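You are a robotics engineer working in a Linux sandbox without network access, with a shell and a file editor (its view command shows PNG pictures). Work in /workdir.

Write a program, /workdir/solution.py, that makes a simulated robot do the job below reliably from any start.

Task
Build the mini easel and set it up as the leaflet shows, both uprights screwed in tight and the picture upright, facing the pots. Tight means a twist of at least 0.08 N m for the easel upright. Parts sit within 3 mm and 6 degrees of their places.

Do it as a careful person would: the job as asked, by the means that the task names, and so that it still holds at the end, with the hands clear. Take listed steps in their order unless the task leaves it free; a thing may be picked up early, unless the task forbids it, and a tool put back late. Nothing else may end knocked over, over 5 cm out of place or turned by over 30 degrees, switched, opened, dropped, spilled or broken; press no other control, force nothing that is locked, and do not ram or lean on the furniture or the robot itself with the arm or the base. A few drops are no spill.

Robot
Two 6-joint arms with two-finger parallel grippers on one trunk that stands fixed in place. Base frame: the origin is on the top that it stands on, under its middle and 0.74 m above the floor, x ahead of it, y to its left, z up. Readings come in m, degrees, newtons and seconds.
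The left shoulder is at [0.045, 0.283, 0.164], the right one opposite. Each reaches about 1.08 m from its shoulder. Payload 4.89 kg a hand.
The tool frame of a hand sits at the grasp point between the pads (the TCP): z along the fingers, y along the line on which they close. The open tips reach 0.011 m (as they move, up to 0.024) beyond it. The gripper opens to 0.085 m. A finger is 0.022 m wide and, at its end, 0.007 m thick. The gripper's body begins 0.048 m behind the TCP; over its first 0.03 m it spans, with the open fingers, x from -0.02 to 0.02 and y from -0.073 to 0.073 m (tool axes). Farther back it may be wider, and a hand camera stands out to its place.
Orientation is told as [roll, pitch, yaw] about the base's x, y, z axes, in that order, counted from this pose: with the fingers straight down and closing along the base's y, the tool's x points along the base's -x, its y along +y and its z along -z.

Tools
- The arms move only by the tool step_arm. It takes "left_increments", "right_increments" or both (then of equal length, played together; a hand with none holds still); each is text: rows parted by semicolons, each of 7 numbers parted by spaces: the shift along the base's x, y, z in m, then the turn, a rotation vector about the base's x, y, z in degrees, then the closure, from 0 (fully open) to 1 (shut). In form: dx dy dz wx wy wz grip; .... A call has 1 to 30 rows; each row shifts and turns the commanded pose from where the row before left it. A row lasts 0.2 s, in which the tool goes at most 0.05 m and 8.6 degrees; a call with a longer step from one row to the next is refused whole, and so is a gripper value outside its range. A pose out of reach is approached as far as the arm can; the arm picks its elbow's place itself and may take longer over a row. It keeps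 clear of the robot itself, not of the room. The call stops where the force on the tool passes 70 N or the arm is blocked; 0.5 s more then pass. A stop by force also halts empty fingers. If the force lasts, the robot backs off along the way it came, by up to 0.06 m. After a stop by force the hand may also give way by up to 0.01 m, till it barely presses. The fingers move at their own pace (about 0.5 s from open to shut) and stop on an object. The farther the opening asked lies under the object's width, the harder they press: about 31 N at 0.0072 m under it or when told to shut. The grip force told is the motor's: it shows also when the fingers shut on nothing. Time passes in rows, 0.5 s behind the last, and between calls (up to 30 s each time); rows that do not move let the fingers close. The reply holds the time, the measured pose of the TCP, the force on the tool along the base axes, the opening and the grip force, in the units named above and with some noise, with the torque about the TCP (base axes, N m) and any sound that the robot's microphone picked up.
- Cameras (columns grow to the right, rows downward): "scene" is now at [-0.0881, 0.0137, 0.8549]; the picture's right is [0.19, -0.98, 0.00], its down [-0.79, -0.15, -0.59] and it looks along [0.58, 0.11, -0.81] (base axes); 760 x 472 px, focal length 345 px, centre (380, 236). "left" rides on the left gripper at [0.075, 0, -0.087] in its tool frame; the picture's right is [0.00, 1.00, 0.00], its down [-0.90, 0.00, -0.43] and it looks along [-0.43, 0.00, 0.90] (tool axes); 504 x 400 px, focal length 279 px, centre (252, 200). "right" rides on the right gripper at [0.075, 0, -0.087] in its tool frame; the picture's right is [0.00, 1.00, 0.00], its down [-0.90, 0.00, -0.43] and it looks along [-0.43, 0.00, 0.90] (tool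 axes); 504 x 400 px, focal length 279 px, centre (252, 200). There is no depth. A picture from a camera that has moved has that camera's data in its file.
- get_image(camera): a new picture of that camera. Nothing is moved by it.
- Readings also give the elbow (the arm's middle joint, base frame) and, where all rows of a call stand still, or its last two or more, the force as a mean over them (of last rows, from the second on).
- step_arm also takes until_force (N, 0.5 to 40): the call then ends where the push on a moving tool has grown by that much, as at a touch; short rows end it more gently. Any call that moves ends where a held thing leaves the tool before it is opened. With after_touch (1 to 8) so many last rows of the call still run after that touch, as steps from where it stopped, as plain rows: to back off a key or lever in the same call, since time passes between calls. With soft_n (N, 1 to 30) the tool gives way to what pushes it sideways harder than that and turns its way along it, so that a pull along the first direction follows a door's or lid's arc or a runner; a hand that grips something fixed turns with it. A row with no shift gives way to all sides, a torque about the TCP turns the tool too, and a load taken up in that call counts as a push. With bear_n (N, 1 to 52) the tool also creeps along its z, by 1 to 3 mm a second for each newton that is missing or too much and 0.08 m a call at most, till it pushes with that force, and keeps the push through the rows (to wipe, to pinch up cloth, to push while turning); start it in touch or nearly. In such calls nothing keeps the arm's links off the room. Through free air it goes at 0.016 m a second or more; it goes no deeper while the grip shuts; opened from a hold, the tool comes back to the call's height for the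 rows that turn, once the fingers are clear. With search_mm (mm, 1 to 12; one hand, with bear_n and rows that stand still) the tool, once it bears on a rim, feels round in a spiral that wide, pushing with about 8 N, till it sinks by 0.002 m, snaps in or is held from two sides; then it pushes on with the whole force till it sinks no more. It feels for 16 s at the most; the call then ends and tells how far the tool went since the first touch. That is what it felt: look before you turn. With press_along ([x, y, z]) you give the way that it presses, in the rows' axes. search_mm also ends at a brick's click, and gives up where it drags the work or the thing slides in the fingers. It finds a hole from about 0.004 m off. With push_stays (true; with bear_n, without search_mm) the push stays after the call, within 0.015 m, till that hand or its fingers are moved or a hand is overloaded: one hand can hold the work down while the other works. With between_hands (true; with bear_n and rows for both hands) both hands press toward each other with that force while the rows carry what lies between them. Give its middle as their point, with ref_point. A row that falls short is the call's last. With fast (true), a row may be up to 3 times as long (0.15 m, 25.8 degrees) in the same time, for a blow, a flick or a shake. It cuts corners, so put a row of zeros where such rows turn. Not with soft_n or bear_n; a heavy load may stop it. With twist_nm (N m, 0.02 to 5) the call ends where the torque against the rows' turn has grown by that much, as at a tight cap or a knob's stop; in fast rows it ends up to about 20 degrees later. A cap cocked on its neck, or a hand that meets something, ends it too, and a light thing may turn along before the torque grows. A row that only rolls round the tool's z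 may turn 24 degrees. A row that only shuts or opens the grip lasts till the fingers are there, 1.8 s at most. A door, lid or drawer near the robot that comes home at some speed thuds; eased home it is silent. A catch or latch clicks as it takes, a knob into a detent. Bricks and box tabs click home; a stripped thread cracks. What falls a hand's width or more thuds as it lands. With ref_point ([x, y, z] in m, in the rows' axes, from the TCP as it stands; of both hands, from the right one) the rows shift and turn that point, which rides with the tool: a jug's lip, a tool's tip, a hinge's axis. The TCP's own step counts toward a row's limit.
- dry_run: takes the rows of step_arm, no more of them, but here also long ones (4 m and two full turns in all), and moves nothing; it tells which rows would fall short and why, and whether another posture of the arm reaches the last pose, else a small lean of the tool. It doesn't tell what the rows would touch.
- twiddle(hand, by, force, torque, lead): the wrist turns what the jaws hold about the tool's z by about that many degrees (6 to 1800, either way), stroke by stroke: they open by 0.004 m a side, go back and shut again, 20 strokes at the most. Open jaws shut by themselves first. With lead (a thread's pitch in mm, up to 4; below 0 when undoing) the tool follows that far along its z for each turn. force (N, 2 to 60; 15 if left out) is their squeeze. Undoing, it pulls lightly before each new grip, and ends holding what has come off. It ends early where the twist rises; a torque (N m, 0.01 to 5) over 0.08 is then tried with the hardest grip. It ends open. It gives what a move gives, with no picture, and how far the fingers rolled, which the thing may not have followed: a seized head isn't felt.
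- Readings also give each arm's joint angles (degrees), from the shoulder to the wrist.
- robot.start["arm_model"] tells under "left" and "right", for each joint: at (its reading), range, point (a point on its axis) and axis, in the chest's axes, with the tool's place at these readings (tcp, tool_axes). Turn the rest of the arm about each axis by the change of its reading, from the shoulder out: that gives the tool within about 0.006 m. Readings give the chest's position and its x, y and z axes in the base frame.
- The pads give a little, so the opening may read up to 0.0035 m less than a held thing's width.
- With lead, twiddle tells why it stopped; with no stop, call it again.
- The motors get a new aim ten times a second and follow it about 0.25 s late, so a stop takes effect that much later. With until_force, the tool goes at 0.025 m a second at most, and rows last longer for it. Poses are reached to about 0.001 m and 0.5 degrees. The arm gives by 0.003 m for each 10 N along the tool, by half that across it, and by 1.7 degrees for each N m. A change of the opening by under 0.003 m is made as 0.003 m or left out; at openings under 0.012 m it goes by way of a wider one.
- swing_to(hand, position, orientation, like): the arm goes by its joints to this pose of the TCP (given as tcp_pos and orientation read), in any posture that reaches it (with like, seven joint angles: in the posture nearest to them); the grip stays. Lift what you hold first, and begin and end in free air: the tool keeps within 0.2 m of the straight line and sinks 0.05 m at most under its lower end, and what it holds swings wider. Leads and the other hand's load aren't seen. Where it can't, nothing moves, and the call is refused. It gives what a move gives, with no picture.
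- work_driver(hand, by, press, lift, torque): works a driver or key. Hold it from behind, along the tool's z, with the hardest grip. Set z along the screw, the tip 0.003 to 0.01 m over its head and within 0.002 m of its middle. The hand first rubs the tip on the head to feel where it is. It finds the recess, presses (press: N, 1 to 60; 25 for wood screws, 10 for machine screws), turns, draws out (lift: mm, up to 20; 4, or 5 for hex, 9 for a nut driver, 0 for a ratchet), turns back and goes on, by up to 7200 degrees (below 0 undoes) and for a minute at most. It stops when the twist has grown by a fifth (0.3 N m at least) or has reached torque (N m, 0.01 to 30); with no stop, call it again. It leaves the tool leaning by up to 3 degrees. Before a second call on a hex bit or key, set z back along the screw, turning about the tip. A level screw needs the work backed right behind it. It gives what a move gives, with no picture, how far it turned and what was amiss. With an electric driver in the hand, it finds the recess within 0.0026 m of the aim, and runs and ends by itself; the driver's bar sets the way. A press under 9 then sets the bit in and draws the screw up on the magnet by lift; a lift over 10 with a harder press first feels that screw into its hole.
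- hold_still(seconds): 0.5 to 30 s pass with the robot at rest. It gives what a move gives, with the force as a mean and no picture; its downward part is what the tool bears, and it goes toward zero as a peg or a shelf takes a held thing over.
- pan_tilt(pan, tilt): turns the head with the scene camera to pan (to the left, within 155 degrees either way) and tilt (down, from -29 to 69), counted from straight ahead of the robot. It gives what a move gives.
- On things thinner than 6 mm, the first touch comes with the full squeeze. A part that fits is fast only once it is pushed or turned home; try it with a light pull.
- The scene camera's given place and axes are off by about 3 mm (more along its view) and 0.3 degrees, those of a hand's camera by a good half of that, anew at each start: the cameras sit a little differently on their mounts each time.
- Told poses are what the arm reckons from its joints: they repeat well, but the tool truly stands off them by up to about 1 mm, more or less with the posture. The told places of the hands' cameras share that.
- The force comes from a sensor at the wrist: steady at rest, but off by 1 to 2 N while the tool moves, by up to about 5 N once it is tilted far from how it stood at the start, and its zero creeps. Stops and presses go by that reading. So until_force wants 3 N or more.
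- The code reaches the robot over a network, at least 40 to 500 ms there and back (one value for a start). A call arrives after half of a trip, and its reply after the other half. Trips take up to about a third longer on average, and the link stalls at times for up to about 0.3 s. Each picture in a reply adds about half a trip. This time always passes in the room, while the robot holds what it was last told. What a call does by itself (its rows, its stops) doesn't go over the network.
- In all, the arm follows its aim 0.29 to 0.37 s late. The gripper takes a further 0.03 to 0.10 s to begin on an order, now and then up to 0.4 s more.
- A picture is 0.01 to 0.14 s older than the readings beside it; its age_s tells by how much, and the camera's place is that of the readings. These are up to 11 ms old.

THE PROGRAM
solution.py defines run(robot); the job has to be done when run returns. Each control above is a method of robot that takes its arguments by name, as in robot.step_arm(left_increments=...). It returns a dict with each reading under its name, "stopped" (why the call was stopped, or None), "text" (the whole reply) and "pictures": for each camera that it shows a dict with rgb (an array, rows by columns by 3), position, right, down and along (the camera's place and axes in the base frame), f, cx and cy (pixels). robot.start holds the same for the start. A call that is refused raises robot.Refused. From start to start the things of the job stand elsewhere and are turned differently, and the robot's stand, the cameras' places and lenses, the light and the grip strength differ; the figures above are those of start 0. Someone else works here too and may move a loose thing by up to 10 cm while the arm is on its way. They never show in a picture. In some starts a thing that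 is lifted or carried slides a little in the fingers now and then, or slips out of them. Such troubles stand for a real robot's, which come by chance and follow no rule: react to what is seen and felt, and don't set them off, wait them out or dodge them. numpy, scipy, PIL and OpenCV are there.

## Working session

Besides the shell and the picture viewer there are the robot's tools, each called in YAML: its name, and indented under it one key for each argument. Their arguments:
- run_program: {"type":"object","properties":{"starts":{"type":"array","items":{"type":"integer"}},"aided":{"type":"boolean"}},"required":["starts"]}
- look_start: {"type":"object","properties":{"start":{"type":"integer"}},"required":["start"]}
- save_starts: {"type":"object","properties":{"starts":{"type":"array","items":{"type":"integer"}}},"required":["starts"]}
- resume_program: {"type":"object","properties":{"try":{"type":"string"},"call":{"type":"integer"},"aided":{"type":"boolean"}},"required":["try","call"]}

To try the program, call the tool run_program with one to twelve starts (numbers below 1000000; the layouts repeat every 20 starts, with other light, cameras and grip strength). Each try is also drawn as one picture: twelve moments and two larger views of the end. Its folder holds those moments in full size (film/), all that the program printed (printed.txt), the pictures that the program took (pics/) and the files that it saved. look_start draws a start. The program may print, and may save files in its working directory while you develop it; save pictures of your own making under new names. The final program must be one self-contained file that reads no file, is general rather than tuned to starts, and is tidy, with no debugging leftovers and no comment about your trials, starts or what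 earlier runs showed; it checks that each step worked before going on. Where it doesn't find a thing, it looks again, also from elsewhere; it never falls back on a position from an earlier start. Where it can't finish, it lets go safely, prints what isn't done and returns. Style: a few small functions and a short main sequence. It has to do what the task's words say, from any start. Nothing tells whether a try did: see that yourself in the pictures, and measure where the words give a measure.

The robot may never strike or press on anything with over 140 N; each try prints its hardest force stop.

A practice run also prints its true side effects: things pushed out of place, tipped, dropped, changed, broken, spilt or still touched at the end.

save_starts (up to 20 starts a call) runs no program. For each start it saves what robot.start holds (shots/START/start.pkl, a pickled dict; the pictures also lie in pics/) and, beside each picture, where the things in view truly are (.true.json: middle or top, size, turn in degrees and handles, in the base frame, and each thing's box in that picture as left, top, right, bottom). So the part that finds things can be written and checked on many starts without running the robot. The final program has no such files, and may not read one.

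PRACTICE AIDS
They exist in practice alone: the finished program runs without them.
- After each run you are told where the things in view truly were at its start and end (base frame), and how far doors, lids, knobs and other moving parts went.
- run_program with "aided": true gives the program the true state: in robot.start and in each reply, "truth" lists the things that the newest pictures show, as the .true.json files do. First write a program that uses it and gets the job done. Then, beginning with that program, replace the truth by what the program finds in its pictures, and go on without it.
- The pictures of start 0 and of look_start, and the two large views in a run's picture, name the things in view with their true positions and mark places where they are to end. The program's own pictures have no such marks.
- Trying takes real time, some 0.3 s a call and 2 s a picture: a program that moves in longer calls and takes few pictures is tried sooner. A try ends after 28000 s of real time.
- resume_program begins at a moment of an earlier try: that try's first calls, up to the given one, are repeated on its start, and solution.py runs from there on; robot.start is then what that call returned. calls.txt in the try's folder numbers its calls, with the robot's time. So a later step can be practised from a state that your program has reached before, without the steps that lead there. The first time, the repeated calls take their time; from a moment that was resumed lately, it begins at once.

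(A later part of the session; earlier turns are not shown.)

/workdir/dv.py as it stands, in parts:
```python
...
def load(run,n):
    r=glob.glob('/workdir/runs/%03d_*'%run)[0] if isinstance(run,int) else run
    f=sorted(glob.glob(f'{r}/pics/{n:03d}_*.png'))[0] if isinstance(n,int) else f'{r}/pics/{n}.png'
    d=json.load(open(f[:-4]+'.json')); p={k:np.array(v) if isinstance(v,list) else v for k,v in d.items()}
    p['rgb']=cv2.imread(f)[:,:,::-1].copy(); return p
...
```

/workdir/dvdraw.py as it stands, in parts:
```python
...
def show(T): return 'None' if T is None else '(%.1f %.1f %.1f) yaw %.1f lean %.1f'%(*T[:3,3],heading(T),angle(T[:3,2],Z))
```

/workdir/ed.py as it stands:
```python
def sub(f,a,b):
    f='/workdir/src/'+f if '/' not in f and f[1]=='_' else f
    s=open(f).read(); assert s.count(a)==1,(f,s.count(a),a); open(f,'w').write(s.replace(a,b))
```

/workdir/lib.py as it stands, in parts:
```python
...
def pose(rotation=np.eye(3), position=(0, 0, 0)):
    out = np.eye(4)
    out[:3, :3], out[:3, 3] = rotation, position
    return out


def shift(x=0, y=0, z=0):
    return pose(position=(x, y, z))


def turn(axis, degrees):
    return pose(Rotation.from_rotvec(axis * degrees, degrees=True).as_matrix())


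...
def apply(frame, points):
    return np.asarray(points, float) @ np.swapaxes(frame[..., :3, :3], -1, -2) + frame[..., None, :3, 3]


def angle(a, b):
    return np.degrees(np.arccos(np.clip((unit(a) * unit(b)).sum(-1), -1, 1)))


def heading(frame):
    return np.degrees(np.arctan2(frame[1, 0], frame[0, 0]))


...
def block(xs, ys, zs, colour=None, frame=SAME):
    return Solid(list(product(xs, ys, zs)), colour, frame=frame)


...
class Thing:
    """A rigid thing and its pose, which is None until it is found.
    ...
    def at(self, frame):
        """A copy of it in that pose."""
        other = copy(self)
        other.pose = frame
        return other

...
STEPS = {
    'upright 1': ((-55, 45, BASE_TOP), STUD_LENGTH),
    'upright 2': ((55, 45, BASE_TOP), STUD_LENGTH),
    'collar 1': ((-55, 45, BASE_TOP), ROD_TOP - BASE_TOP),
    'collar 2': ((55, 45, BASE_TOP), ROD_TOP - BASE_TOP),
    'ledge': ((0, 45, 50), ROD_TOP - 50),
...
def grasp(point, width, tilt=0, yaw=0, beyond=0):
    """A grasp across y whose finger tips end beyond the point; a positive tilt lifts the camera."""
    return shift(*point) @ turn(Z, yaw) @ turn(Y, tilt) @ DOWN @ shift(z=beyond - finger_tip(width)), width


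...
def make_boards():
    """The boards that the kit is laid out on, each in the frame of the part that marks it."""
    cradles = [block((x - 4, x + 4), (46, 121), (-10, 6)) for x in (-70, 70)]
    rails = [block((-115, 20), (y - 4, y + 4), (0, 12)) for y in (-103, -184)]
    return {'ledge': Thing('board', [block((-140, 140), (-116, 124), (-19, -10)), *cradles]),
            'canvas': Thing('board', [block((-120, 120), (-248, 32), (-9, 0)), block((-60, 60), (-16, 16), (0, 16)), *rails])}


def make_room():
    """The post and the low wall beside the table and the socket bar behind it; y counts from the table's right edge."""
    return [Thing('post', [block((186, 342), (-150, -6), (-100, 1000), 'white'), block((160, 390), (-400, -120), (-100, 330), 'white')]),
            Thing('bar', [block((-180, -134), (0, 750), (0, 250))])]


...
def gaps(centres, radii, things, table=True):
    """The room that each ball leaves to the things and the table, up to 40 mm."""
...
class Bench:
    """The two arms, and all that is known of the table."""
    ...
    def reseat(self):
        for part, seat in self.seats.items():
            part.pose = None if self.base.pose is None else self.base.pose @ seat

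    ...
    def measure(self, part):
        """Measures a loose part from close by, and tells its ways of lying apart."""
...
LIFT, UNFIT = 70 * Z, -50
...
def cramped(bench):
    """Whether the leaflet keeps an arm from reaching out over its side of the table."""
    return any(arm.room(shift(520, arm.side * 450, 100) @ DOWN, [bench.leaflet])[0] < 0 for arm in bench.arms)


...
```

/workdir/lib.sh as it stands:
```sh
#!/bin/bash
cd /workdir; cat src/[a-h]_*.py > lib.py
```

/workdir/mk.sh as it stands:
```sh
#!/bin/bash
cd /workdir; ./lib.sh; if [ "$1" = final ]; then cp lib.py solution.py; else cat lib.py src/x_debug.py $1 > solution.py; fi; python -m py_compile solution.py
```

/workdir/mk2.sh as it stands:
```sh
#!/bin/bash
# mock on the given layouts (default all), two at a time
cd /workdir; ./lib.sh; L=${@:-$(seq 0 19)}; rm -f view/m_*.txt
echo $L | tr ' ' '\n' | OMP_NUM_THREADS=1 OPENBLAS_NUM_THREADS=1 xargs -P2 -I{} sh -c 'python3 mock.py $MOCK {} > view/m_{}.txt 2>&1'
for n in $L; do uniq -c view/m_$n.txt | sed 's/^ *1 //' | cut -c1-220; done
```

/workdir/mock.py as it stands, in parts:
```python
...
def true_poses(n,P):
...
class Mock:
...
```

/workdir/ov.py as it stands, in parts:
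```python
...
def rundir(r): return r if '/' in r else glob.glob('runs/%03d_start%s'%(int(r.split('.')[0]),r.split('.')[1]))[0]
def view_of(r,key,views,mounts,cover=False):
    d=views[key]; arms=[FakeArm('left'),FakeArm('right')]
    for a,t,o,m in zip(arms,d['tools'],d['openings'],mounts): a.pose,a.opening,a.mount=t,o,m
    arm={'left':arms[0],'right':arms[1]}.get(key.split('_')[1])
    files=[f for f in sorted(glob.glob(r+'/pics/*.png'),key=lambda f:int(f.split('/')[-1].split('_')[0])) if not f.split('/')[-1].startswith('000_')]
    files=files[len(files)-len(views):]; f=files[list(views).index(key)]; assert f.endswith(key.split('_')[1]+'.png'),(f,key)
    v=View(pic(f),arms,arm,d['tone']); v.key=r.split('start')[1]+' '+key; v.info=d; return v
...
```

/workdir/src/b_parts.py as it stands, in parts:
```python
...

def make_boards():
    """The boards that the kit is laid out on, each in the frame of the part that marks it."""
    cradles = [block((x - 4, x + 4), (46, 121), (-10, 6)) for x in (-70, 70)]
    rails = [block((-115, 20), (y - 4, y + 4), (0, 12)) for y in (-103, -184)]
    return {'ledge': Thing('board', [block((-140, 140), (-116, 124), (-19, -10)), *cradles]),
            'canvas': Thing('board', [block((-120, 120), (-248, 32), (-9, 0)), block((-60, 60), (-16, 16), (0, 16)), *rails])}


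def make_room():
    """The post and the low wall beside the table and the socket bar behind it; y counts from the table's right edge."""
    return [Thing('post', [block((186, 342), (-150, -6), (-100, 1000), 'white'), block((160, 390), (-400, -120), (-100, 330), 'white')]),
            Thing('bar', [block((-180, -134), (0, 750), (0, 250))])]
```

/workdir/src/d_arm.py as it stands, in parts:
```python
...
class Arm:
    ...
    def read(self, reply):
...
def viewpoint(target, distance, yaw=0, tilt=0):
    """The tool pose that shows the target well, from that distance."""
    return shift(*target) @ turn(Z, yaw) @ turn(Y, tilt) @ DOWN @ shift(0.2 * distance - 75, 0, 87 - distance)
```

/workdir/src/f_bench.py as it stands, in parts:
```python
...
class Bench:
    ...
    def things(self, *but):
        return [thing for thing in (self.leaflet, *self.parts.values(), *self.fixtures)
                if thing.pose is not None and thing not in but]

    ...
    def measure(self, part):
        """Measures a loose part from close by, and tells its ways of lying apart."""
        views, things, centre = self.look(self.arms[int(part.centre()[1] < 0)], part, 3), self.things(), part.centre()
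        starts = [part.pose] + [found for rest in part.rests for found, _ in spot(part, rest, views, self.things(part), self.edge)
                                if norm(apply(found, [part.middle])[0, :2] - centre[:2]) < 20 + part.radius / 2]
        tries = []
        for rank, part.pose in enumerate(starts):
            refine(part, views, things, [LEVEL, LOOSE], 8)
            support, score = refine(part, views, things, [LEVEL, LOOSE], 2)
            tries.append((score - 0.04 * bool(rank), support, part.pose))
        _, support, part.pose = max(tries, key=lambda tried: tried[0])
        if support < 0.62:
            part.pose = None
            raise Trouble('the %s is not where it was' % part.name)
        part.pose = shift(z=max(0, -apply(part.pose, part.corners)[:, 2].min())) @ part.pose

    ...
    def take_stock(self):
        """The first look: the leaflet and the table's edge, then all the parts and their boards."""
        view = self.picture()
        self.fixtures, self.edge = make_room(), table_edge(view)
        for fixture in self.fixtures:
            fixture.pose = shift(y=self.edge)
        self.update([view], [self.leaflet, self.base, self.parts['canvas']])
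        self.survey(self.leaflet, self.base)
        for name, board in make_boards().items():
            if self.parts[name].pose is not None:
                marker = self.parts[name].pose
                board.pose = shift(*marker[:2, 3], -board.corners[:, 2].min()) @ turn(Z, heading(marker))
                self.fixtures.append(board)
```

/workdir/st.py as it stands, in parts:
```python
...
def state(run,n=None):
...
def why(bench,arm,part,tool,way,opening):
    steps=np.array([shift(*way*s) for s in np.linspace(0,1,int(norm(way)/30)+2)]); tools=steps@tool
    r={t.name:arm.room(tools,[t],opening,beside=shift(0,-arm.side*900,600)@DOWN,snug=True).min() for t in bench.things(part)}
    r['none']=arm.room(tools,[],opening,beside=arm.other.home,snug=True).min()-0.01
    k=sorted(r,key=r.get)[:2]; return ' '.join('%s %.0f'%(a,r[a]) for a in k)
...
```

```bash
cd /workdir && cat > t10.py <<'E'
from st import *
import sys
LEAF=mock.LEAF
def bench_at(n,upto):
    b=Bench(mock.Mock(n)); T=mock.true_poses(n,b.parts)
    for k,t in b.parts.items(): t.pose=T[k]
    b.leaflet.pose=T['leaflet']; b.edge=LEAF[n][1]; b.fixtures=make_room()
    for f in b.fixtures: f.pose=shift(y=b.edge)
    for name,board in make_boards().items():
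        m=b.parts[name].pose; board.pose=shift(*m[:2,3],-board.corners[:,2].min())@turn(Z,heading(m)); b.fixtures.append(board)
    if cramped(b): b.leaflet.pose=shift(max(b.leaflet.pose[0,3],200))@turn(Z,90)
    for a in b.arms: a.pose=a.home=viewpoint((480,a.side*330,0),470,0,12)
    for name in STEPS:
        if name==upto: break
        b.seats[b.parts[name]]=shift(*STEPS[name][0])
    b.reseat(); return b
if __name__=='__main__':
  for n in (0,4,7,9,13,15):
    b=bench_at(n,'ledge'); p=b.parts['ledge']; print('==',n,show(p.pose),'base',show(b.base.pose))
    for x,tilt in [(41,55),(41,62),(48,50),(56,45),(50,-40),(56,-35)]:
      row=[]
      for way in (1,-1):
        t=grasp((x*way,-9,3.5+11*abs(np.sin(np.radians(tilt)))),54,tilt,(90-90*way)+(180 if tilt<0 else 0))[0]
        for a in b.arms[1:]+b.arms[:1]:
            pl=b.base.pose@shift(*STEPS['ledge'][0])@t
            pk=why(b,a,p,p.pose@t,LIFT,64).split(); pp=why(b,a,p,pl,228*Z,68).split()
            row.append('%s %s%s/%s%s'%(a.name[0],pk[0][:4],pk[1],pp[0][:4],pp[1]))
      print(x,tilt,' | '.join(row))
E
python3 t10.py
```

```text
== 0 (505.5 -192.0 19.5) yaw 177.0 lean 0.0 base (508.0 68.0 0.0) yaw -1.0 lean 0.0
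41 55 r leaf-153/leaf-150 | l leaf-153/leaf-32 | r leaf14/leaf-151 | l leaf-158/leaf-151
41 62 r leaf-144/leaf-151 | l leaf-151/leaf-37 | r leaf14/leaf-149 | l leaf-157/leaf-144
48 50 r leaf-151/leaf-149 | l leaf-150/leaf-29 | r leaf14/leaf-146 | l leaf-159/leaf-154
56 45 r leaf-148/leaf-149 | l leaf-139/leaf-23 | r leaf15/leaf-101 | l leaf-160/leaf-142
50 -40 r leaf-146/leaf-146 | l leaf-60/leaf-7 | r none-5/leaf-23 | l leaf-155/leaf-91
56 -35 r leaf-114/leaf-143 | l leaf-7/upri2 | r none-3/upri1 | l leaf-161/leaf-42
== 4 (515.0 -286.0 19.5) yaw -180.0 lean 0.0 base (444.0 6.0 0.0) yaw 90.0 lean 0.0
41 55 r none-33/canv-2 | l leaf-142/canv-2 | r leaf-19/upri1 | l none-195/upri1
41 62 r none-39/canv-36 | l leaf-137/canv-36 | r leaf-22/coll1 | l none-225/coll1
48 50 r none-33/upri2 | l leaf-153/upri2 | r leaf-13/upri1 | l none-181/upri1
56 45 r none-32/upri2 | l leaf-145/upri2 | r leaf-6/upri1 | l none-168/upri1
50 -40 r none-8/upri2 | l leaf-95/upri2 | r none-28/upri1 | l leaf-169/upri1
56 -35 r none5/upri2 | l leaf-42/upri2 | r none-28/upri1 | l leaf-172/upri1
== 7 (519.9 -292.0 19.5) yaw -174.0 lean 0.0 base (512.0 -18.0 0.0) yaw 95.0 lean 0.0
41 55 r none-58/upri2 | l leaf-144/upri2 | r leaf-62/upri1 | l none-172/none-90
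41 62 r none-67/canv-52 | l leaf-148/canv-52 | r leaf-62/coll1 | l none-200/leaf-146
48 50 r none-56/upri2 | l leaf-147/upri2 | r leaf-59/upri1 | l leaf-161/none-77
56 45 r none-53/upri2 | l leaf-114/upri2 | r leaf-54/upri1 | l leaf-161/none-65
50 -40 r none-24/upri2 | l leaf-36/upri2 | r leaf-38/upri1 | l leaf-169/none-51
56 -35 r none-9/upri2 | l leaf16/upri2 | r leaf-26/upri1 | l leaf-172/none-37
== 9 (515.5 -291.0 19.5) yaw 177.0 lean 0.0 base (475.0 -22.0 0.0) yaw -88.0 lean 0.0
41 55 r none-23/upri2 | l leaf-140/none-150 | r none38/none-63 | l none-217/canv3
41 62 r none-30/coll2 | l leaf-143/leaf-144 | r none29/none-69 | l none-247/canv-70
48 50 r none-24/upri2 | l leaf-151/none-125 | r none40/none-63 | l none-203/upri1
56 45 r none-23/upri2 | l leaf-150/none-121 | r none40/none-48 | l none-189/upri1
50 -40 r none-0/upri2 | l leaf-70/none-117 | r none-25/none6 | l none-158/upri1
56 -35 r none11/upri2 | l leaf-17/none-89 | r none-24/upri1 | l leaf-157/upri1
== 13 (524.7 -291.8 19.5) yaw -169.0 lean 0.0 base (452.0 34.0 0.0) yaw -99.0 lean 0.0
41 55 r leaf-79/upri2 | l leaf-152/upri2 | r leaf-128/none-156 | l none-146/upri1
41 62 r none-79/coll2 | l leaf-154/coll2 | r leaf-150/leaf-166 | l none-173/coll1
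48 50 r leaf-81/upri2 | l leaf-144/upri2 | r leaf-108/none-151 | l none-134/upri1
56 45 r none-60/upri2 | l leaf-122/upri2 | r leaf-89/none-146 | l none-123/upri1
50 -40 r leaf-39/upri2 | l leaf-46/upri2 | r leaf-56/none-132 | l upri1/upri1
56 -35 r leaf-41/upri2 | l leaf6/upri2 | r leaf-36/none-106 | l upri1/upri1
== 15 (455.1 -236.0 19.5) yaw 174.0 lean 0.0 base (454.0 60.0 0.0) yaw -86.0 lean 0.0
41 55 r leaf-148/upri2 | l leaf-150/none3 | r leaf35/leaf-119 | l leaf-170/upri1
41 62 r leaf-148/coll2 | l leaf-152/none-46 | r none29/leaf-161 | l leaf-171/coll1
48 50 r leaf-141/upri2 | l leaf-149/upri2 | r leaf38/leaf-79 | l leaf-169/upri1
56 45 r leaf-136/upri2 | l leaf-138/upri2 | r none40/none-60 | l leaf-170/upri1
50 -40 r leaf-96/upri2 | l leaf-147/upri2 | r none-8/none-41 | l leaf-172/upri1
56 -35 r leaf-89/upri2 | l leaf-109/upri2 | r none-7/none-32 | l leaf-170/upri1
```

```bash
cd /workdir && cat > tm.py <<'E'
"""replays Bench.measure on logged close views: tm.py run.start ... [name]"""
from st import *
import time
names=[a for a in sys.argv[1:] if a[0].isalpha()]
for run in [a for a in sys.argv[1:] if a[0].isdigit()]:
    r=rundir(run); ev,views=pickle.load(open(r+'/events.pkl','rb')); done=set()
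    for i,e in enumerate(ev):
        if e['who']=='refined' and not any('scene' in k for k in e['views']) and e['name']!='base' and e['n'] not in done and (not names or any(n in e['name'] for n in names)):
            done.add(e['n']); b=state(run,e['n'])[0]; p=b.parts[e['name']]
            for k,t in b.parts.items(): t.pose=views[e['views'][-1]]['poses'].get(k)
            V=[view_of(r,k,views,e['mounts']) for k in e['views']]; b.look=lambda *a:V; R=S.refine; log=[]
            def rf(thing,v,t,s,reach):
                o=R(thing,v,t,s,reach)
                if reach==2: log.append((o[1],o[0],angle(thing.pose[:3,2],Z)))
                return o
            S.refine=rf; t0=time.time()
            try: b.measure(p); res=show(p.pose)
            except Trouble as x: res=str(x)
            S.refine=R
            print(run,e['n'],p.name,res,'| was %.2f |'%e['r'][0],' '.join('%.2f/%.2f@%.0f'%l for l in log),'%.1fs'%(time.time()-t0),flush=True)
E
(OMP_NUM_THREADS=1 python3 tm.py 20.21 20.30 > view/t1.txt 2>&1 &  OMP_NUM_THREADS=1 python3 tm.py 20.28 20.27 > view/t2.txt 2>&1; wait); cat view/t1.txt view/t2.txt | sed 's/yaw /y/; s/lean /l/' | cut -c1-230
```

```text
20.21 34 upright 1 (598.1 -440.2 24.9) y109.5 l90.0 | was 0.98 | 2.17/0.98@90 2.17/0.98@90 1.30/0.80@90 1.29/0.75@90 2.4s
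20.21 75 upright 2 (595.2 -392.5 24.6) y-174.5 l90.0 | was 0.98 | 1.82/0.98@90 1.82/0.98@90 1.66/0.83@90 1.27/0.74@90 2.3s
20.21 116 collar 1 (580.0 -237.5 8.7) y-0.3 l0.0 | was 1.00 | 1.99/1.00@0 1.98/1.00@0 1.17/0.33@90 0.8s
20.21 139 collar 2 (493.2 -230.8 8.6) y-1.8 l0.0 | was 1.00 | 1.99/1.00@0 1.99/1.00@0 1.14/0.31@90 0.8s
20.21 162 ledge (484.1 -341.6 18.7) y-176.6 l0.0 | was 0.97 | 1.96/0.96@0 1.96/0.96@0 1.05/0.48@0 1.02/0.46@0 1.87/0.93@178 1.09/0.49@180 1.11/0.53@176 1.34/0.51@90 1.10/0.27@90 1.10/0.27@90 1.38/0.54@90 1.12/0.29@90 1.18/0.34@90 
20.21 177 ledge (466.2 -197.2 0.0) y-171.1 l0.0 | was 0.97 | 1.96/0.97@0 1.96/0.97@0 1.12/0.56@0 1.19/0.59@0 1.76/0.77@180 1.17/0.60@180 1.21/0.61@180 1.25/0.58@62 1.25/0.41@90 1.11/0.28@90 1.22/0.45@94 1.51/0.70@106 1.21/0.38@90 
20.21 192 ledge (491.5 -224.7 8.8) y-173.6 l12.2 | was 0.98 | 1.92/0.99@12 1.92/0.99@12 1.01/0.51@2 1.10/0.49@0 1.76/0.85@180 1.07/0.52@170 1.08/0.53@170 1.12/0.28@90 1.05/0.22@90 1.42/0.64@86 1.41/0.58@90 1.04/0.20@90 1.47/0.69@1
20.21 216 canvas (407.7 240.3 9.1) y89.9 l0.0 | was 0.84 | 2.13/0.80@0 2.13/0.80@0 1.26/0.49@86 1.21/0.44@87 1.12/0.35@93 1.23/0.48@94 1.45/0.43@94 1.05/0.35@93 3.9s
20.21 239 clamp (400.8 56.2 6.5) y-89.9 l7.3 | was 1.00 | 1.93/1.00@7 1.93/1.00@7 0.92/0.39@0 0.98/0.44@13 1.86/0.93@173 1.01/0.49@158 1.04/0.50@156 1.16/0.38@83 1.15/0.32@90 1.15/0.32@90 1.18/0.40@97 1.23/0.46@91 1.16/0.33@90 8.2
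20.21 264 crest (550.9 237.4 20.4) y-0.0 l0.0 | was 0.97 | 1.80/0.97@0 1.80/0.97@0 1.42/0.64@3 1.25/0.42@0 1.44/0.67@85 1.19/0.35@90 1.19/0.35@90 1.45/0.62@180 1.33/0.49@180 1.35/0.52@180 3.5s
20.21 287 beaker (495.6 320.5 9.0) y-0.8 l0.0 | was 0.98 | 1.98/0.98@0 1.98/0.98@0 1.15/0.32@90 1.79/0.96@180 1.0s
20.21 302 beaker (498.9 300.0 8.9) y-0.9 l0.0 | was 0.99 | 1.99/0.99@0 1.99/0.99@0 1.27/0.44@90 1.81/0.97@180 0.9s
20.21 317 beaker (484.9 263.6 30.1) y-2.8 l90.0 | was 0.83 | 1.83/1.00@90 0.90/0.28@0 1.83/1.00@90 1.22/0.38@180 1.0s
20.21 339 tub (483.3 405.8 0.0) y-0.6 l0.0 | was 0.98 | 1.80/0.97@0 1.82/0.98@0 1.14/0.30@90 1.44/0.67@177 1.2s
20.30 34 upright 1 (621.6 -443.1 24.9) y-179.6 l90.0 | was 0.98 | 2.06/0.98@90 2.06/0.98@90 1.30/0.76@90 1.23/0.75@90 2.0s
20.30 99 upright 2 (622.3 -394.4 25.3) y179.9 l90.0 | was 1.00 | 1.97/1.00@90 1.97/1.00@90 1.65/0.81@90 1.58/0.75@90 2.0s
20.30 140 collar 1 (359.6 -217.1 5.5) y1.1 l14.4 | was 0.97 | 1.91/0.98@14 1.91/0.98@14 1.31/0.54@83 0.8s
20.30 164 collar 2 (575.6 -260.5 8.2) y1.6 l0.0 | was 0.97 | 1.94/0.95@0 1.94/0.95@0 1.24/0.40@90 0.8s
20.30 189 ledge (514.4 -337.2 18.2) y-180.0 l0.0 | was 0.99 | 1.98/0.99@0 1.98/0.99@0 1.00/0.43@0 1.01/0.44@0 1.73/0.74@180 0.98/0.41@180 0.95/0.33@180 1.24/0.56@90 0.81/0.19@90 1.10/0.46@90 1.14/0.57@101 0.85/0.21@90 1.11/0.25@90
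20.30 213 canvas (386.2 250.2 9.4) y94.1 l0.0 | was 0.65 | 2.12/0.79@0 2.12/0.79@0 1.12/0.28@90 1.36/0.53@90 1.35/0.28@90 1.12/0.53@90 3.3s
20.30 221 canvas (386.4 250.2 9.5) y94.2 l0.0 | was 0.66 | 2.13/0.79@0 2.13/0.79@0 1.17/0.34@90 1.32/0.49@90 1.14/0.31@90 1.40/0.34@90 1.08/0.54@90 1.38/0.31@90 3.9s
20.30 229 canvas (386.0 250.0 9.4) y94.1 l0.0 | was 0.70 | 2.10/0.77@0 2.10/0.77@0 1.19/0.35@90 1.38/0.55@90 1.09/0.31@86 1.42/0.35@90 1.16/0.55@90 1.36/0.31@85 3.9s
20.30 237 canvas (386.2 250.1 9.3) y94.1 l0.0 | was 0.69 | 2.10/0.77@0 2.10/0.77@0 1.18/0.35@90 1.30/0.46@90 1.12/0.35@87 1.40/0.35@90 1.07/0.46@90 1.11/0.32@87 3.8s
20.30 245 canvas (386.4 250.2 9.4) y94.1 l0.0 | was 0.68 | 2.10/0.77@0 2.10/0.77@0 1.14/0.30@90 1.31/0.48@90 1.12/0.35@87 1.35/0.30@90 1.17/0.49@93 1.37/0.34@87 3.9s
20.30 253 canvas (386.2 250.2 9.8) y94.1 l0.0 | was 0.65 | 2.11/0.78@0 2.11/0.78@0 1.16/0.33@90 1.30/0.47@90 1.11/0.34@93 1.38/0.33@90 1.04/0.47@90 0.98/0.34@93 4.0s
20.30 261 canvas (386.2 250.1 9.6) y94.1 l0.0 | was 0.65 | 2.10/0.77@0 2.10/0.77@0 1.17/0.34@90 1.33/0.50@90 1.15/0.32@90 1.39/0.34@90 1.10/0.50@90 1.41/0.32@90 3.7s
20.28 33 upright 1 (605.0 -508.3 25.5) y178.6 l90.0 | was 0.98 | 1.99/0.98@90 1.99/0.98@90 1.66/0.83@90 1.64/0.81@90 2.3s
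20.28 75 upright 2 (610.7 -460.0 24.9) y-166.6 l90.0 | was 0.97 | 1.91/0.97@90 1.91/0.97@90 1.66/0.83@90 1.68/0.84@90 2.3s
20.28 116 collar 1 (635.5 -86.0 0.0) y1.2 l0.0 | was 0.98 | 1.97/0.98@0 1.96/0.98@0 1.21/0.37@90 0.9s
20.28 139 collar 2 (464.0 -282.4 8.7) y-1.4 l0.0 | was 0.98 | 1.96/0.97@0 1.96/0.97@0 1.20/0.37@90 0.8s
20.28 162 ledge (509.9 -390.7 18.6) y173.4 l0.0 | was 1.00 | 1.99/1.00@0 1.99/1.00@0 1.03/0.45@0 1.04/0.47@0 1.74/0.75@180 1.00/0.39@180 0.99/0.40@180 1.15/0.32@90 1.34/0.57@98 0.89/0.22@90 1.32/0.57@90 0.93/0.15@88 1.03/0.25@90 1
20.28 186 canvas (407.5 188.4 9.6) y89.9 l0.0 | was 0.73 | 2.09/0.76@0 2.09/0.76@0 2.3s
20.28 209 clamp (592.1 102.1 20.5) y20.6 l7.0 | was 0.99 | 1.93/0.99@7 1.93/0.99@7 0.83/0.33@18 0.70/0.19@0 1.84/0.91@173 0.81/0.23@180 0.80/0.23@180 0.84/0.31@74 0.65/0.09@90 0.71/0.17@90 0.91/0.36@79 0.76/0.29@81 0.68/0.20@106 9
20.28 232 crest (550.7 185.2 20.7) y-0.1 l0.0 | was 0.97 | 1.80/0.97@0 1.80/0.97@0 1.24/0.40@0 1.27/0.44@0 1.37/0.54@90 1.20/0.42@98 1.22/0.38@90 1.46/0.63@180 1.31/0.47@180 1.35/0.52@180 3.8s
20.28 247 crest (550.8 63.1 14.0) y0.6 l90.0 | was 0.54 | 1.31/0.53@18 1.46/0.69@6 1.25/0.42@0 1.10/0.27@0 1.69/0.86@90 1.23/0.40@90 1.28/0.45@90 1.34/0.57@166 1.24/0.47@170 1.31/0.48@180 3.3s
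20.28 255 crest (550.8 63.1 14.1) y0.6 l90.0 | was 0.60 | 1.43/0.60@0 1.41/0.57@0 1.22/0.39@0 1.12/0.29@0 1.73/0.89@90 1.27/0.44@90 1.21/0.38@90 1.39/0.61@166 1.20/0.37@180 1.28/0.45@180 3.7s
20.28 263 crest (550.7 63.1 14.0) y0.6 l90.0 | was 0.60 | 1.45/0.62@0 1.40/0.56@0 1.26/0.49@9 1.15/0.32@0 1.69/0.85@90 1.23/0.40@90 1.26/0.43@90 1.32/0.48@180 1.24/0.47@169 1.28/0.45@180 3.5s
20.28 271 crest (550.7 63.0 14.2) y0.6 l90.0 | was 0.57 | 1.35/0.58@20 1.44/0.61@0 1.23/0.40@0 1.18/0.35@0 1.71/0.87@90 1.23/0.39@90 1.30/0.47@90 1.33/0.50@180 1.22/0.45@169 1.30/0.47@180 3.5s
20.28 279 crest (550.7 63.2 14.4) y0.6 l90.0 | was 0.54 | 1.31/0.54@19 1.42/0.59@0 1.23/0.39@0 1.11/0.28@0 1.68/0.85@90 1.22/0.39@90 1.27/0.43@90 1.36/0.58@167 1.23/0.46@170 1.29/0.46@180 3.4s
20.28 287 crest (550.7 63.2 14.0) y0.5 l90.0 | was 0.53 | 1.28/0.51@18 1.42/0.59@0 1.26/0.42@0 1.14/0.31@0 1.71/0.87@90 1.28/0.45@90 1.21/0.38@90 1.35/0.58@166 1.21/0.37@180 1.30/0.47@180 3.3s
20.27 27 upright 1 (633.3 -339.2 24.9) y5.3 l90.0 | was 0.99 | 2.00/0.99@90 2.00/0.99@90 1.18/0.74@90 1.65/0.81@90 2.0s
20.27 68 upright 2 (637.7 -386.9 24.4) y6.1 l90.0 | was 0.98 | 2.03/0.98@90 2.03/0.98@90 1.67/0.84@90 1.37/0.83@90 2.0s
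20.27 110 collar 1 (371.5 -95.5 0.0) y-1.5 l0.0 | was 0.99 | 1.98/0.99@0 1.98/0.99@0 1.11/0.34@93 0.7s
20.27 135 collar 2 (653.5 9.9 0.1) y0.3 l0.0 | was 0.98 | 1.97/0.98@0 1.97/0.98@0 1.08/0.24@90 0.7s
20.27 155 collar 2 (360.3 184.1 0.0) y87.8 l0.0 | was 1.00 | 1.99/1.00@0 1.98/0.99@0 1.13/0.30@90 0.7s
20.27 220 ledge (520.2 -292.4 18.4) y-174.4 l0.0 | was 0.99 | 1.97/0.98@0 1.97/0.98@0 1.04/0.48@0 1.00/0.44@0 1.71/0.72@180 1.07/0.46@180 1.04/0.44@180 1.06/0.29@84 0.96/0.24@90 1.01/0.37@90 1.05/0.27@90 1.15/0.37@90 1.34/0.57@97 
20.27 244 canvas (429.1 301.4 9.5) y88.2 l0.0 | was 0.77 | 2.15/0.82@0 2.15/0.82@0 1.13/0.29@90 1.10/0.27@90 1.10/0.32@97 1.38/0.29@90 1.05/0.27@90 0.93/0.24@91 3.7s
20.27 267 clamp (649.9 451.0 7.3) y31.2 l18.1 | was 0.99 | 1.92/0.99@18 1.92/0.99@18 0.75/0.29@5 0.75/0.22@0 1.86/0.93@162 0.74/0.23@180 0.75/0.23@180 0.96/0.45@73 0.75/0.29@73 0.79/0.27@85 0.87/0.33@101 0.77/0.25@81 0.72/0.19@112
20.27 290 crest (572.0 293.6 21.1) y178.2 l0.0 | was 1.00 | 1.83/1.00@0 1.83/1.00@0 1.29/0.46@0 1.29/0.46@0 1.38/0.61@83 1.20/0.43@98 1.22/0.44@98 1.49/0.65@180 1.29/0.46@180 1.37/0.54@180 3.7s
20.27 312 beaker (519.7 378.4 8.7) y-1.9 l0.0 | was 1.00 | 2.00/1.00@0 1.99/1.00@0 1.20/0.36@90 1.83/0.99@180 1.1s
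20.27 334 tub (671.0 124.1 0.3) y-0.5 l0.0 | was 0.92 | 1.75/0.92@0 1.75/0.91@0 1.15/0.37@86 1.46/0.68@177 1.2s
20.27 351 tub (460.4 156.1 23.0) y-80.1 l90.0 | was 0.99 | 1.82/0.99@90 1.07/0.29@14 1.82/0.99@90 1.08/0.25@180 1.5s
20.27 359 tub (460.5 156.2 23.0) y-81.8 l90.0 | was 0.99 | 1.83/0.99@90 1.14/0.30@0 1.83/0.99@90 1.09/0.26@180 1.5s
20.27 367 tub (460.3 156.3 23.0) y-80.5 l90.0 | was 0.99 | 1.82/0.99@90 1.06/0.29@13 1.82/0.99@90 1.10/0.26@180 1.4s
20.27 375 tub (460.3 155.9 23.0) y-80.2 l90.0 | was 1.00 | 1.83/1.00@90 1.05/0.28@13 1.83/1.00@90 1.06/0.23@180 1.4s
20.27 383 tub (460.4 156.2 23.0) y-80.4 l90.0 | was 0.98 | 1.82/0.98@90 1.07/0.30@13 1.82/0.98@90 1.09/0.26@180 1.4s
20.27 391 tub (460.3 156.0 23.0) y-81.8 l90.0 | was 0.97 | 1.80/0.96@90 1.06/0.29@13 1.80/0.97@90 1.06/0.23@180 1.5s
```

```bash
cd /workdir && grep -h 'measure_hold beaker' runs/020_start2[1268]/log.txt | cut -c1-100; python3 - <<'E'
from ed import sub
s=open('src/b_parts.py').read()
a=s.index("def make_boards"); b=s.index("def make_room")
s=s[:a]+'''def make_boards():
    """The boards that the kit is laid out on, each counted from the table under the part that marks it."""
    cradles = [block((x - 4, x + 4), (46, 121), (9, 25)) for x in (-70, 70)]
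    rails = [block((-115, 20), (y - 4, y + 4), (9, 21)) for y in (-103, -184)]
    return {'ledge': Thing('board', [block((-140, 140), (-116, 124), (-20, 9)), *cradles]),
            'canvas': Thing('board', [block((-120, 120), (-248, 32), (-20, 9)), block((-60, 60), (-16, 16), (9, 25)), *rails])}


'''+s[b:]
open('src/b_parts.py','w').write(s)
sub('f_bench.py','''                board.pose = shift(*marker[:2, 3], -board.corners[:, 2].min()) @ turn(Z, heading(marker))
                self.fixtures.append(board)''','''                self.fixtures.append(board.at(shift(*marker[:2, 3]) @ turn(Z, heading(marker))))''')
sub('f_bench.py','''            tries.append((score - 0.04 * bool(rank), support, part.pose))''','''            sunk = np.clip(-gaps(apply(part.pose, part.corners), 0, self.things(part)).min(), 1.5, 8)
            tries.append((score - sunk / 50 - 0.03 * bool(rank), support, part.pose))''')
sub('./t10.py',"-board.corners[:,2].min()","0")
E
```

```text
326  948.1   fit measure_hold beaker ['326_left'] 0.89 0.00 (535.3 13.6 145.7) y-139.6 l0.5 moved [ 
326  948.1   fit measure_hold beaker ['326_left'] 0.99 0.00 (535.1 13.0 145.5) y-139.6 l0.4 moved [-
328  953.8   fit measure_hold beaker ['328_left'] 0.97 0.00 (534.3 -95.9 41.1) y-139.3 l0.3 moved [ 
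361  961.3   fit measure_hold beaker ['361_left'] 1.00 1.00 (562.1 31.8 147.1) y-170.1 l0.8 moved [-
361  961.3   fit measure_hold beaker ['361_left'] 1.00 1.00 (562.1 31.7 147.1) y-170.1 l0.8 moved [-
363  963.7   fit measure_hold beaker ['363_left'] 1.00 1.00 (562.3 -80.0 42.2) y-170.8 l0.3 moved [-
387  936.6   fit measure_hold beaker ['387_left'] 0.90 0.00 (478.2 46.3 144.9) y-179.3 l0.9 moved [-
387  936.6   fit measure_hold beaker ['387_left'] 0.88 0.00 (477.7 45.9 144.6) y-179.3 l1.5 moved [-
389  939.0   fit measure_hold beaker ['389_left'] 0.78 0.00 (479.9 -122.9 41.6) y-179.8 l0.3 moved [
389  939.0   fit measure_hold beaker ['389_left'] 1.00 0.00 (481.6 -122.3 43.5) y-179.8 l0.1 moved [
389  939.0   fit measure_hold beaker ['389_left'] 1.00 0.00 (482.0 -122.4 43.6) y-179.8 l0.4 moved [
```

```bash
cd /workdir && ./mk.sh && ./mk2.sh 7 12 | grep -v 'is built'
```

```text
== 7 t 844 pics 86 calls 216 cpu 14 upri:r0 upri:l47 upri:r0 upri:l47 coll:r54 coll:r0 coll:l58 ledg:r0 canv:l0 clam:l0 cres:l0 beak:l30 tub:l30
== 12 t 844 pics 88 calls 223 cpu 13 leaf:l29 upri:r0 upri:l47 upri:r0 upri:l47 coll:r65 coll:r55 ledg:r61 canv:l0 clam:l0 cres:l0 beak:l30 tub:l30 leaf:l29
```

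run_program:
  starts: [21,22,23,25,27,28,26,34]
  aided: true

```text
start 21: the program ran to its end; ended at 1163 s after 381 calls; force stops 0; side effects: none; picture: runs/021_start21/film.png
truly, at the start (base frame, m): easel base middle [0.507, -0.022, 0.013], turned 88.0 degrees; spacer collar middle [0.58, -0.237, 0.021], turned 103.0 degrees; spacer collar middle [0.494, -0.23, 0.021], turned -144.0 degrees; canvas ledge middle [0.484, -0.332, 0.035], turned -177.0 degrees; posy study canvas middle [0.407, 0.24, 0.074], turned 90.0 degrees; canvas clamp middle [0.389, 0.055, 0.009], turned -90.0 degrees; arched crest rail middle [0.55, 0.237, 0.037], turned 180.0 degrees; rinsing beaker middle [0.495, 0.32, 0.037], turned 90.0 degrees; paint tub middle [0.483, 0.405, 0.023], turned -168.0 degrees; easel upright middle [0.491, -0.446, 0.025], turned 93.0 degrees; easel upright middle [0.488, -0.398, 0.025], turned 93.0 degrees; canvas rest board middle [0.515, 0.24, 0.013], turned 90.0 degrees; upright rest board middle [0.485, -0.345, 0.013], turned 93.0 degrees
truly, at the end (base frame, m): easel base middle [0.501, -0.019, 0.013], turned 87.0 degrees; spacer collar middle [0.453, -0.072, 0.038], turned 39.0 degrees; spacer collar middle [0.46, 0.038, 0.038], turned 124.0 degrees; canvas ledge middle [0.465, -0.017, 0.066], turned 87.0 degrees; posy study canvas middle [0.474, -0.018, 0.137], turned 87.0 degrees; canvas clamp middle [0.468, -0.018, 0.204], turned 86.0 degrees; arched crest rail middle [0.456, -0.017, 0.252], turned 86.0 degrees; rinsing beaker middle [0.537, -0.097, 0.044], turned -95.0 degrees; paint tub middle [0.546, 0.053, 0.039], turned 35.0 degrees; easel upright middle [0.453, -0.072, 0.134], turned 121.0 degrees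; easel upright middle [0.459, 0.038, 0.134], turned 122.0 degrees; upright rest board middle [0.485, -0.345, 0.013], turned 93.0 degrees; canvas rest board middle [0.515, 0.24, 0.013], turned 90.0 degrees
slide_leaflet: the leaflet has moved
install: the ledge slipped out of the fingers
install: the crest slipped out of the fingers
The easel is built.
calls 381 time 1162.5 cpu 116

start 22: the program ran to its end; ended at 980 s after 335 calls; force stops 0; side effects: none; picture: runs/021_start22/film.png
truly, at the start (base frame, m): easel base middle [0.512, -0.011, 0.013], turned 100.0 degrees; spacer collar middle [0.444, -0.495, 0.012], turned 30.0 degrees; spacer collar middle [0.374, -0.108, 0.012], turned 96.0 degrees; canvas ledge middle [0.511, -0.277, 0.035], turned -179.0 degrees; posy study canvas middle [0.403, 0.279, 0.074], turned 96.0 degrees; canvas clamp middle [0.554, 0.207, 0.023], turned 6.0 degrees; arched crest rail middle [0.546, 0.29, 0.037], turned -174.0 degrees; rinsing beaker middle [0.483, 0.367, 0.037], turned 96.0 degrees; paint tub middle [0.659, 0.366, 0.029], turned -131.0 degrees; easel upright middle [0.513, -0.391, 0.025], turned 91.0 degrees; easel upright middle [0.512, -0.343, 0.025], turned 91.0 degrees; canvas rest board middle [0.511, 0.29, 0.013], turned 96.0 degrees; upright rest board middle [0.511, -0.29, 0.013], turned 91.0 degrees; mini easel leaflet middle [0.191, -0.06, 0.133], turned 98.0 degrees
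truly, at the end (base frame, m): easel base middle [0.509, -0.012, 0.013], turned 100.0 degrees; spacer collar middle [0.474, -0.074, 0.038], turned 8.0 degrees; spacer collar middle [0.456, 0.034, 0.038], turned -132.0 degrees; canvas ledge middle [0.474, -0.018, 0.066], turned 99.0 degrees; posy study canvas middle [0.483, -0.016, 0.137], turned 100.0 degrees; canvas clamp middle [0.477, -0.018, 0.204], turned 99.0 degrees; arched crest rail middle [0.465, -0.019, 0.252], turned 99.0 degrees; rinsing beaker middle [0.562, -0.079, 0.044], turned -87.0 degrees; paint tub middle [0.537, 0.068, 0.039], turned 88.0 degrees; easel upright middle [0.474, -0.074, 0.134], turned 113.0 degrees; easel upright middle [0.456, 0.035, 0.134], turned 114.0 degrees; upright rest board middle [0.511, -0.289, 0.013], turned 91.0 degrees; canvas rest board middle [0.511, 0.29, 0.013], turned 96.0 degrees
The easel is built.
calls 335 time 979.7 cpu 90

start 23: the program ran to its end; ended at 981 s after 343 calls; force stops 0; side effects: none; picture: runs/021_start23/film.png
truly, at the start (base frame, m): easel base middle [0.449, -0.059, 0.013], turned 99.0 degrees; spacer collar middle [0.599, -0.145, 0.012], turned -151.0 degrees; spacer collar middle [0.417, -0.23, 0.021], turned 166.0 degrees; canvas ledge middle [0.515, -0.327, 0.035], turned -180.0 degrees; posy study canvas middle [0.407, 0.24, 0.074], turned 90.0 degrees; canvas clamp middle [0.657, 0.048, 0.009], turned 81.0 degrees; arched crest rail middle [0.55, 0.237, 0.037], turned -180.0 degrees; rinsing beaker middle [0.466, 0.304, 0.037], turned 63.0 degrees; paint tub middle [0.569, 0.329, 0.032], turned 96.0 degrees; easel upright middle [0.516, -0.441, 0.025], turned 90.0 degrees; easel upright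 middle [0.516, -0.393, 0.025], turned 90.0 degrees; canvas rest board middle [0.515, 0.24, 0.013], turned 90.0 degrees; upright rest board middle [0.515, -0.34, 0.013], turned 90.0 degrees; mini easel leaflet middle [0.215, -0.05, 0.133], turned 90.0 degrees
truly, at the end (base frame, m): easel base middle [0.444, -0.058, 0.013], turned 98.0 degrees; spacer collar middle [0.408, -0.119, 0.038], turned -90.0 degrees; spacer collar middle [0.392, -0.009, 0.038], turned -163.0 degrees; canvas ledge middle [0.409, -0.062, 0.066], turned 98.0 degrees; posy study canvas middle [0.419, -0.062, 0.137], turned 98.0 degrees; canvas clamp middle [0.411, -0.062, 0.204], turned 98.0 degrees; arched crest rail middle [0.4, -0.065, 0.252], turned 98.0 degrees; rinsing beaker middle [0.495, -0.126, 0.044], turned -79.0 degrees; paint tub middle [0.474, 0.023, 0.039], turned -28.0 degrees; easel upright middle [0.407, -0.118, 0.134], turned 103.0 degrees; easel upright middle [0.392, -0.01, 0.134], turned 115.0 degrees; upright rest board middle [0.515, -0.34, 0.013], turned 90.0 degrees; canvas rest board middle [0.515, 0.24, 0.013], turned 90.0 degrees
install: the tub slipped out of the fingers
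The easel is built.
calls 343 time 980.9 cpu 87

start 25: the program ran to its end; ended at 1203 s after 399 calls; force stops 0; side effects: none; picture: runs/021_start25/film.png
truly, at the start (base frame, m): easel base middle [0.498, -0.08, 0.013], turned 91.0 degrees; spacer collar middle [0.626, -0.073, 0.012], turned -154.0 degrees; spacer collar middle [0.591, -0.269, 0.021], turned -72.0 degrees; canvas ledge middle [0.525, -0.384, 0.035], turned -171.0 degrees; posy study canvas middle [0.376, 0.209, 0.074], turned 82.0 degrees; canvas clamp middle [0.506, 0.104, 0.023], turned -8.0 degrees; arched crest rail middle [0.517, 0.187, 0.037], turned 172.0 degrees; rinsing beaker middle [0.518, 0.277, 0.037], turned 172.0 degrees; paint tub middle [0.648, 0.394, 0.023], turned -11.0 degrees; easel upright middle [0.543, -0.497, 0.025], turned 99.0 degrees; easel upright middle [0.535, -0.449, 0.025], turned 99.0 degrees; canvas rest board middle [0.483, 0.195, 0.013], turned 82.0 degrees; upright rest board middle [0.527, -0.397, 0.013], turned 99.0 degrees; mini easel leaflet middle [0.208, -0.068, 0.133], turned 92.0 degrees
truly, at the end (base frame, m): easel base middle [0.495, -0.079, 0.013], turned 90.0 degrees; spacer collar middle [0.45, -0.023, 0.038], turned -67.0 degrees; spacer collar middle [0.451, -0.134, 0.038], turned -130.0 degrees; canvas ledge middle [0.46, -0.078, 0.066], turned 90.0 degrees; posy study canvas middle [0.47, -0.084, 0.137], turned 90.0 degrees; canvas clamp middle [0.462, -0.079, 0.204], turned 90.0 degrees; arched crest rail middle [0.45, -0.078, 0.252], turned 90.0 degrees; rinsing beaker middle [0.536, -0.155, 0.044], turned -6.0 degrees; paint tub middle [0.537, -0.004, 0.039], turned -166.0 degrees; easel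 upright middle [0.45, -0.134, 0.134], turned 110.0 degrees; easel upright middle [0.45, -0.024, 0.134], turned 122.0 degrees; upright rest board middle [0.527, -0.397, 0.013], turned 99.0 degrees; canvas rest board middle [0.483, 0.195, 0.013], turned 82.0 degrees
install: the collar 2 is not where it was
The easel is built.
calls 399 time 1202.5 cpu 90

start 27: the program ran to its end; ended at 1104 s after 370 calls; force stops 0; side effects: none; picture: runs/021_start27/film.png
truly, at the start (base frame, m): easel base middle [0.512, -0.018, 0.013], turned 95.0 degrees; spacer collar middle [0.371, -0.095, 0.012], turned 155.0 degrees; spacer collar middle [0.653, 0.009, 0.012], turned 105.0 degrees; canvas ledge middle [0.519, -0.283, 0.035], turned -174.0 degrees; posy study canvas middle [0.429, 0.301, 0.074], turned 88.0 degrees; canvas clamp middle [0.655, 0.442, 0.012], turned 31.0 degrees; arched crest rail middle [0.572, 0.293, 0.037], turned 178.0 degrees; rinsing beaker middle [0.519, 0.378, 0.037], turned 88.0 degrees; paint tub middle [0.671, 0.123, 0.023], turned -1.0 degrees; easel upright middle [0.53, -0.397, 0.025], turned 96.0 degrees; easel upright middle [0.526, -0.349, 0.025], turned 96.0 degrees; canvas rest board middle [0.537, 0.297, 0.013], turned 88.0 degrees; upright rest board middle [0.52, -0.296, 0.013], turned 96.0 degrees; mini easel leaflet middle [0.208, -0.032, 0.133], turned 93.0 degrees
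truly, at the end (base frame, m): easel base middle [0.512, -0.015, 0.013], turned 89.0 degrees; spacer collar middle [0.467, -0.07, 0.038], turned -160.0 degrees; spacer collar middle [0.468, 0.04, 0.038], turned 54.0 degrees; canvas ledge middle [0.476, -0.014, 0.066], turned 89.0 degrees; posy study canvas middle [0.487, -0.015, 0.137], turned 89.0 degrees; canvas clamp middle [0.478, -0.015, 0.204], turned 89.0 degrees; arched crest rail middle [0.468, -0.015, 0.252], turned 89.0 degrees; rinsing beaker middle [0.552, -0.09, 0.044], turned -79.0 degrees; paint tub middle [0.554, 0.06, 0.039], turned -126.0 degrees; easel upright middle [0.468, 0.04, 0.134], turned 102.0 degrees; easel upright middle [0.466, -0.07, 0.134], turned 109.0 degrees; canvas rest board middle [0.537, 0.297, 0.013], turned 88.0 degrees; upright rest board middle [0.52, -0.296, 0.013], turned 96.0 degrees
install: the tub slipped out of the fingers
install: the tub slipped out of the fingers
install: the tub slipped out of the fingers
The easel is built.
calls 370 time 1104.0 cpu 95

start 28: the program ran to its end; ended at 129 s after 72 calls; force stops 0; side effects: none; picture: runs/021_start28/film.png
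truly, at the start (base frame, m): easel base middle [0.495, -0.1, 0.013], turned 90.0 degrees; spacer collar middle [0.464, -0.284, 0.021], turned 2.0 degrees; spacer collar middle [0.636, -0.087, 0.012], turned -36.0 degrees; canvas ledge middle [0.511, -0.383, 0.035], turned 173.0 degrees; posy study canvas middle [0.407, 0.19, 0.074], turned 90.0 degrees; canvas clamp middle [0.596, 0.093, 0.023], turned 21.0 degrees; arched crest rail middle [0.55, 0.187, 0.037], turned 180.0 degrees; rinsing beaker middle [0.525, 0.276, 0.037], turned -95.0 degrees; paint tub middle [0.49, 0.361, 0.023], turned 27.0 degrees; easel upright middle [0.499, -0.496, 0.025], turned 83.0 degrees; easel upright middle [0.504, -0.448, 0.025], turned 83.0 degrees; canvas rest board middle [0.515, 0.19, 0.013], turned 90.0 degrees; upright rest board middle [0.51, -0.395, 0.013], turned 83.0 degrees; mini easel leaflet middle [0.215, -0.106, 0.133], turned 93.0 degrees
truly, at the end (base frame, m): easel base middle [0.495, -0.1, 0.013], turned 90.0 degrees; spacer collar middle [0.464, -0.284, 0.021], turned 2.0 degrees; spacer collar middle [0.636, -0.087, 0.012], turned -36.0 degrees; canvas ledge middle [0.511, -0.383, 0.035], turned 173.0 degrees; posy study canvas middle [0.407, 0.19, 0.074], turned 90.0 degrees; canvas clamp middle [0.596, 0.093, 0.023], turned 21.0 degrees; arched crest rail middle [0.55, 0.187, 0.037], turned 180.0 degrees; rinsing beaker middle [0.525, 0.276, 0.037], turned -95.0 degrees; paint tub middle [0.49, 0.361, 0.023], turned 27.0 degrees; easel upright middle [0.499, -0.496, 0.025], turned 83.0 degrees; easel upright middle [0.504, -0.448, 0.025], turned 83.0 degrees; mini easel leaflet middle [0.215, -0.106, 0.133], turned 93.0 degrees; upright rest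 board middle [0.51, -0.395, 0.013], turned 83.0 degrees
slide_leaflet: the leaflet has moved
slide_leaflet: the leaflet has moved
slide_leaflet: the leaflet has moved
slide_leaflet: the leaflet has moved
slide_leaflet: the leaflet has moved
slide_leaflet: the leaflet has moved
slide_leaflet: the leaflet has moved
slide_leaflet: the leaflet has moved
slide_leaflet: the leaflet has moved
slide_leaflet: the leaflet has moved
Gave up, because the leaflet has moved. Not in place: upright 1, upright 2, collar 1, collar 2, ledge, canvas, clamp, crest, beaker, tub.
calls 72 time 129.1 cpu 26

start 26: the program ran to its end; ended at 953 s after 353 calls; force stops 0; side effects: none; picture: runs/021_start26/film.png
truly, at the start (base frame, m): easel base middle [0.444, -0.048, 0.013], turned 92.0 degrees; spacer collar middle [0.409, -0.498, 0.012], turned -92.0 degrees; spacer collar middle [0.579, -0.011, 0.012], turned 6.0 degrees; canvas ledge middle [0.465, -0.327, 0.035], turned 180.0 degrees; posy study canvas middle [0.379, 0.256, 0.074], turned 88.0 degrees; canvas clamp middle [0.525, 0.131, 0.02], turned -176.0 degrees; arched crest rail middle [0.521, 0.248, 0.037], turned 178.0 degrees; rinsing beaker middle [0.435, 0.328, 0.037], turned -1.0 degrees; paint tub middle [0.235, 0.318, 0.023], turned -4.0 degrees; easel upright middle [0.465, -0.442, 0.025], turned 90.0 degrees; easel upright middle [0.465, -0.394, 0.025], turned 90.0 degrees; upright rest board middle [0.465, -0.34, 0.013], turned 90.0 degrees; canvas rest board middle [0.487, 0.252, 0.013], turned 88.0 degrees
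truly, at the end (base frame, m): easel base middle [0.44, -0.049, 0.013], turned 91.0 degrees; spacer collar middle [0.396, -0.106, 0.038], turned -125.0 degrees; spacer collar middle [0.393, 0.004, 0.038], turned 115.0 degrees; canvas ledge middle [0.404, -0.051, 0.066], turned 91.0 degrees; posy study canvas middle [0.412, -0.05, 0.137], turned 91.0 degrees; canvas clamp middle [0.406, -0.05, 0.204], turned 92.0 degrees; arched crest rail middle [0.395, -0.051, 0.252], turned 91.0 degrees; rinsing beaker middle [0.483, -0.122, 0.044], turned 178.0 degrees; paint tub middle [0.478, 0.026, 0.039], turned 0.0 degrees; easel upright middle [0.396, -0.105, 0.134], turned 106.0 degrees; easel upright middle [0.393, 0.005, 0.134], turned 121.0 degrees; canvas rest board middle [0.487, 0.252, 0.013], turned 88.0 degrees; upright rest board middle [0.465, -0.34, 0.013], turned 90.0 degrees
The easel is built.
calls 353 time 952.8 cpu 103

start 34: the program ran to its end; ended at 2346 s after 807 calls; force stops 0; side effects: none; picture: runs/021_start34/film.png
truly, at the start (base frame, m): easel base middle [0.453, -0.049, 0.013], turned -87.0 degrees; spacer collar middle [0.53, -0.511, 0.012], turned -86.0 degrees; spacer collar middle [0.64, -0.141, 0.012], turned 104.0 degrees; canvas ledge middle [0.515, -0.327, 0.035], turned -180.0 degrees; posy study canvas middle [0.389, 0.213, 0.074], turned 95.0 degrees; canvas clamp middle [0.599, -0.001, 0.006], turned 71.0 degrees; arched crest rail middle [0.531, 0.224, 0.037], turned -175.0 degrees; rinsing beaker middle [0.469, 0.301, 0.037], turned 95.0 degrees; paint tub middle [0.653, 0.404, 0.023], turned 4.0 degrees; easel upright middle [0.516, -0.441, 0.025], turned 90.0 degrees; easel upright middle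 [0.516, -0.393, 0.025], turned 90.0 degrees; canvas rest board middle [0.496, 0.223, 0.013], turned 95.0 degrees; upright rest board middle [0.515, -0.34, 0.013], turned 90.0 degrees; mini easel leaflet middle [0.199, -0.043, 0.133], turned 88.0 degrees
truly, at the end (base frame, m): easel base middle [0.459, -0.04, 0.013], turned -77.0 degrees; spacer collar middle [0.516, -0.083, 0.038], turned -89.0 degrees; canvas ledge middle [0.494, -0.033, 0.066], turned -76.0 degrees; posy study canvas middle [0.484, -0.036, 0.137], turned -77.0 degrees; canvas clamp middle [0.492, -0.032, 0.204], turned -77.0 degrees; arched crest rail middle [0.503, -0.031, 0.252], turned 103.0 degrees; rinsing beaker middle [0.403, 0.023, 0.044], turned 139.0 degrees; paint tub middle [0.436, -0.122, 0.039], turned -28.0 degrees; easel upright middle [0.515, -0.084, 0.134], turned 121.0 degrees; upright rest board middle [0.515, -0.339, 0.013], turned 90.0 degrees; canvas rest board middle [0.496, 0.223, 0.013], turned 95.0 degrees
install: the collar 1 does not go home
install: the collar 1 does not go home
install: the collar 1 does not go home
install: the collar 1 does not go home
The easel is built.
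calls 807 time 2346.2 cpu 130
```

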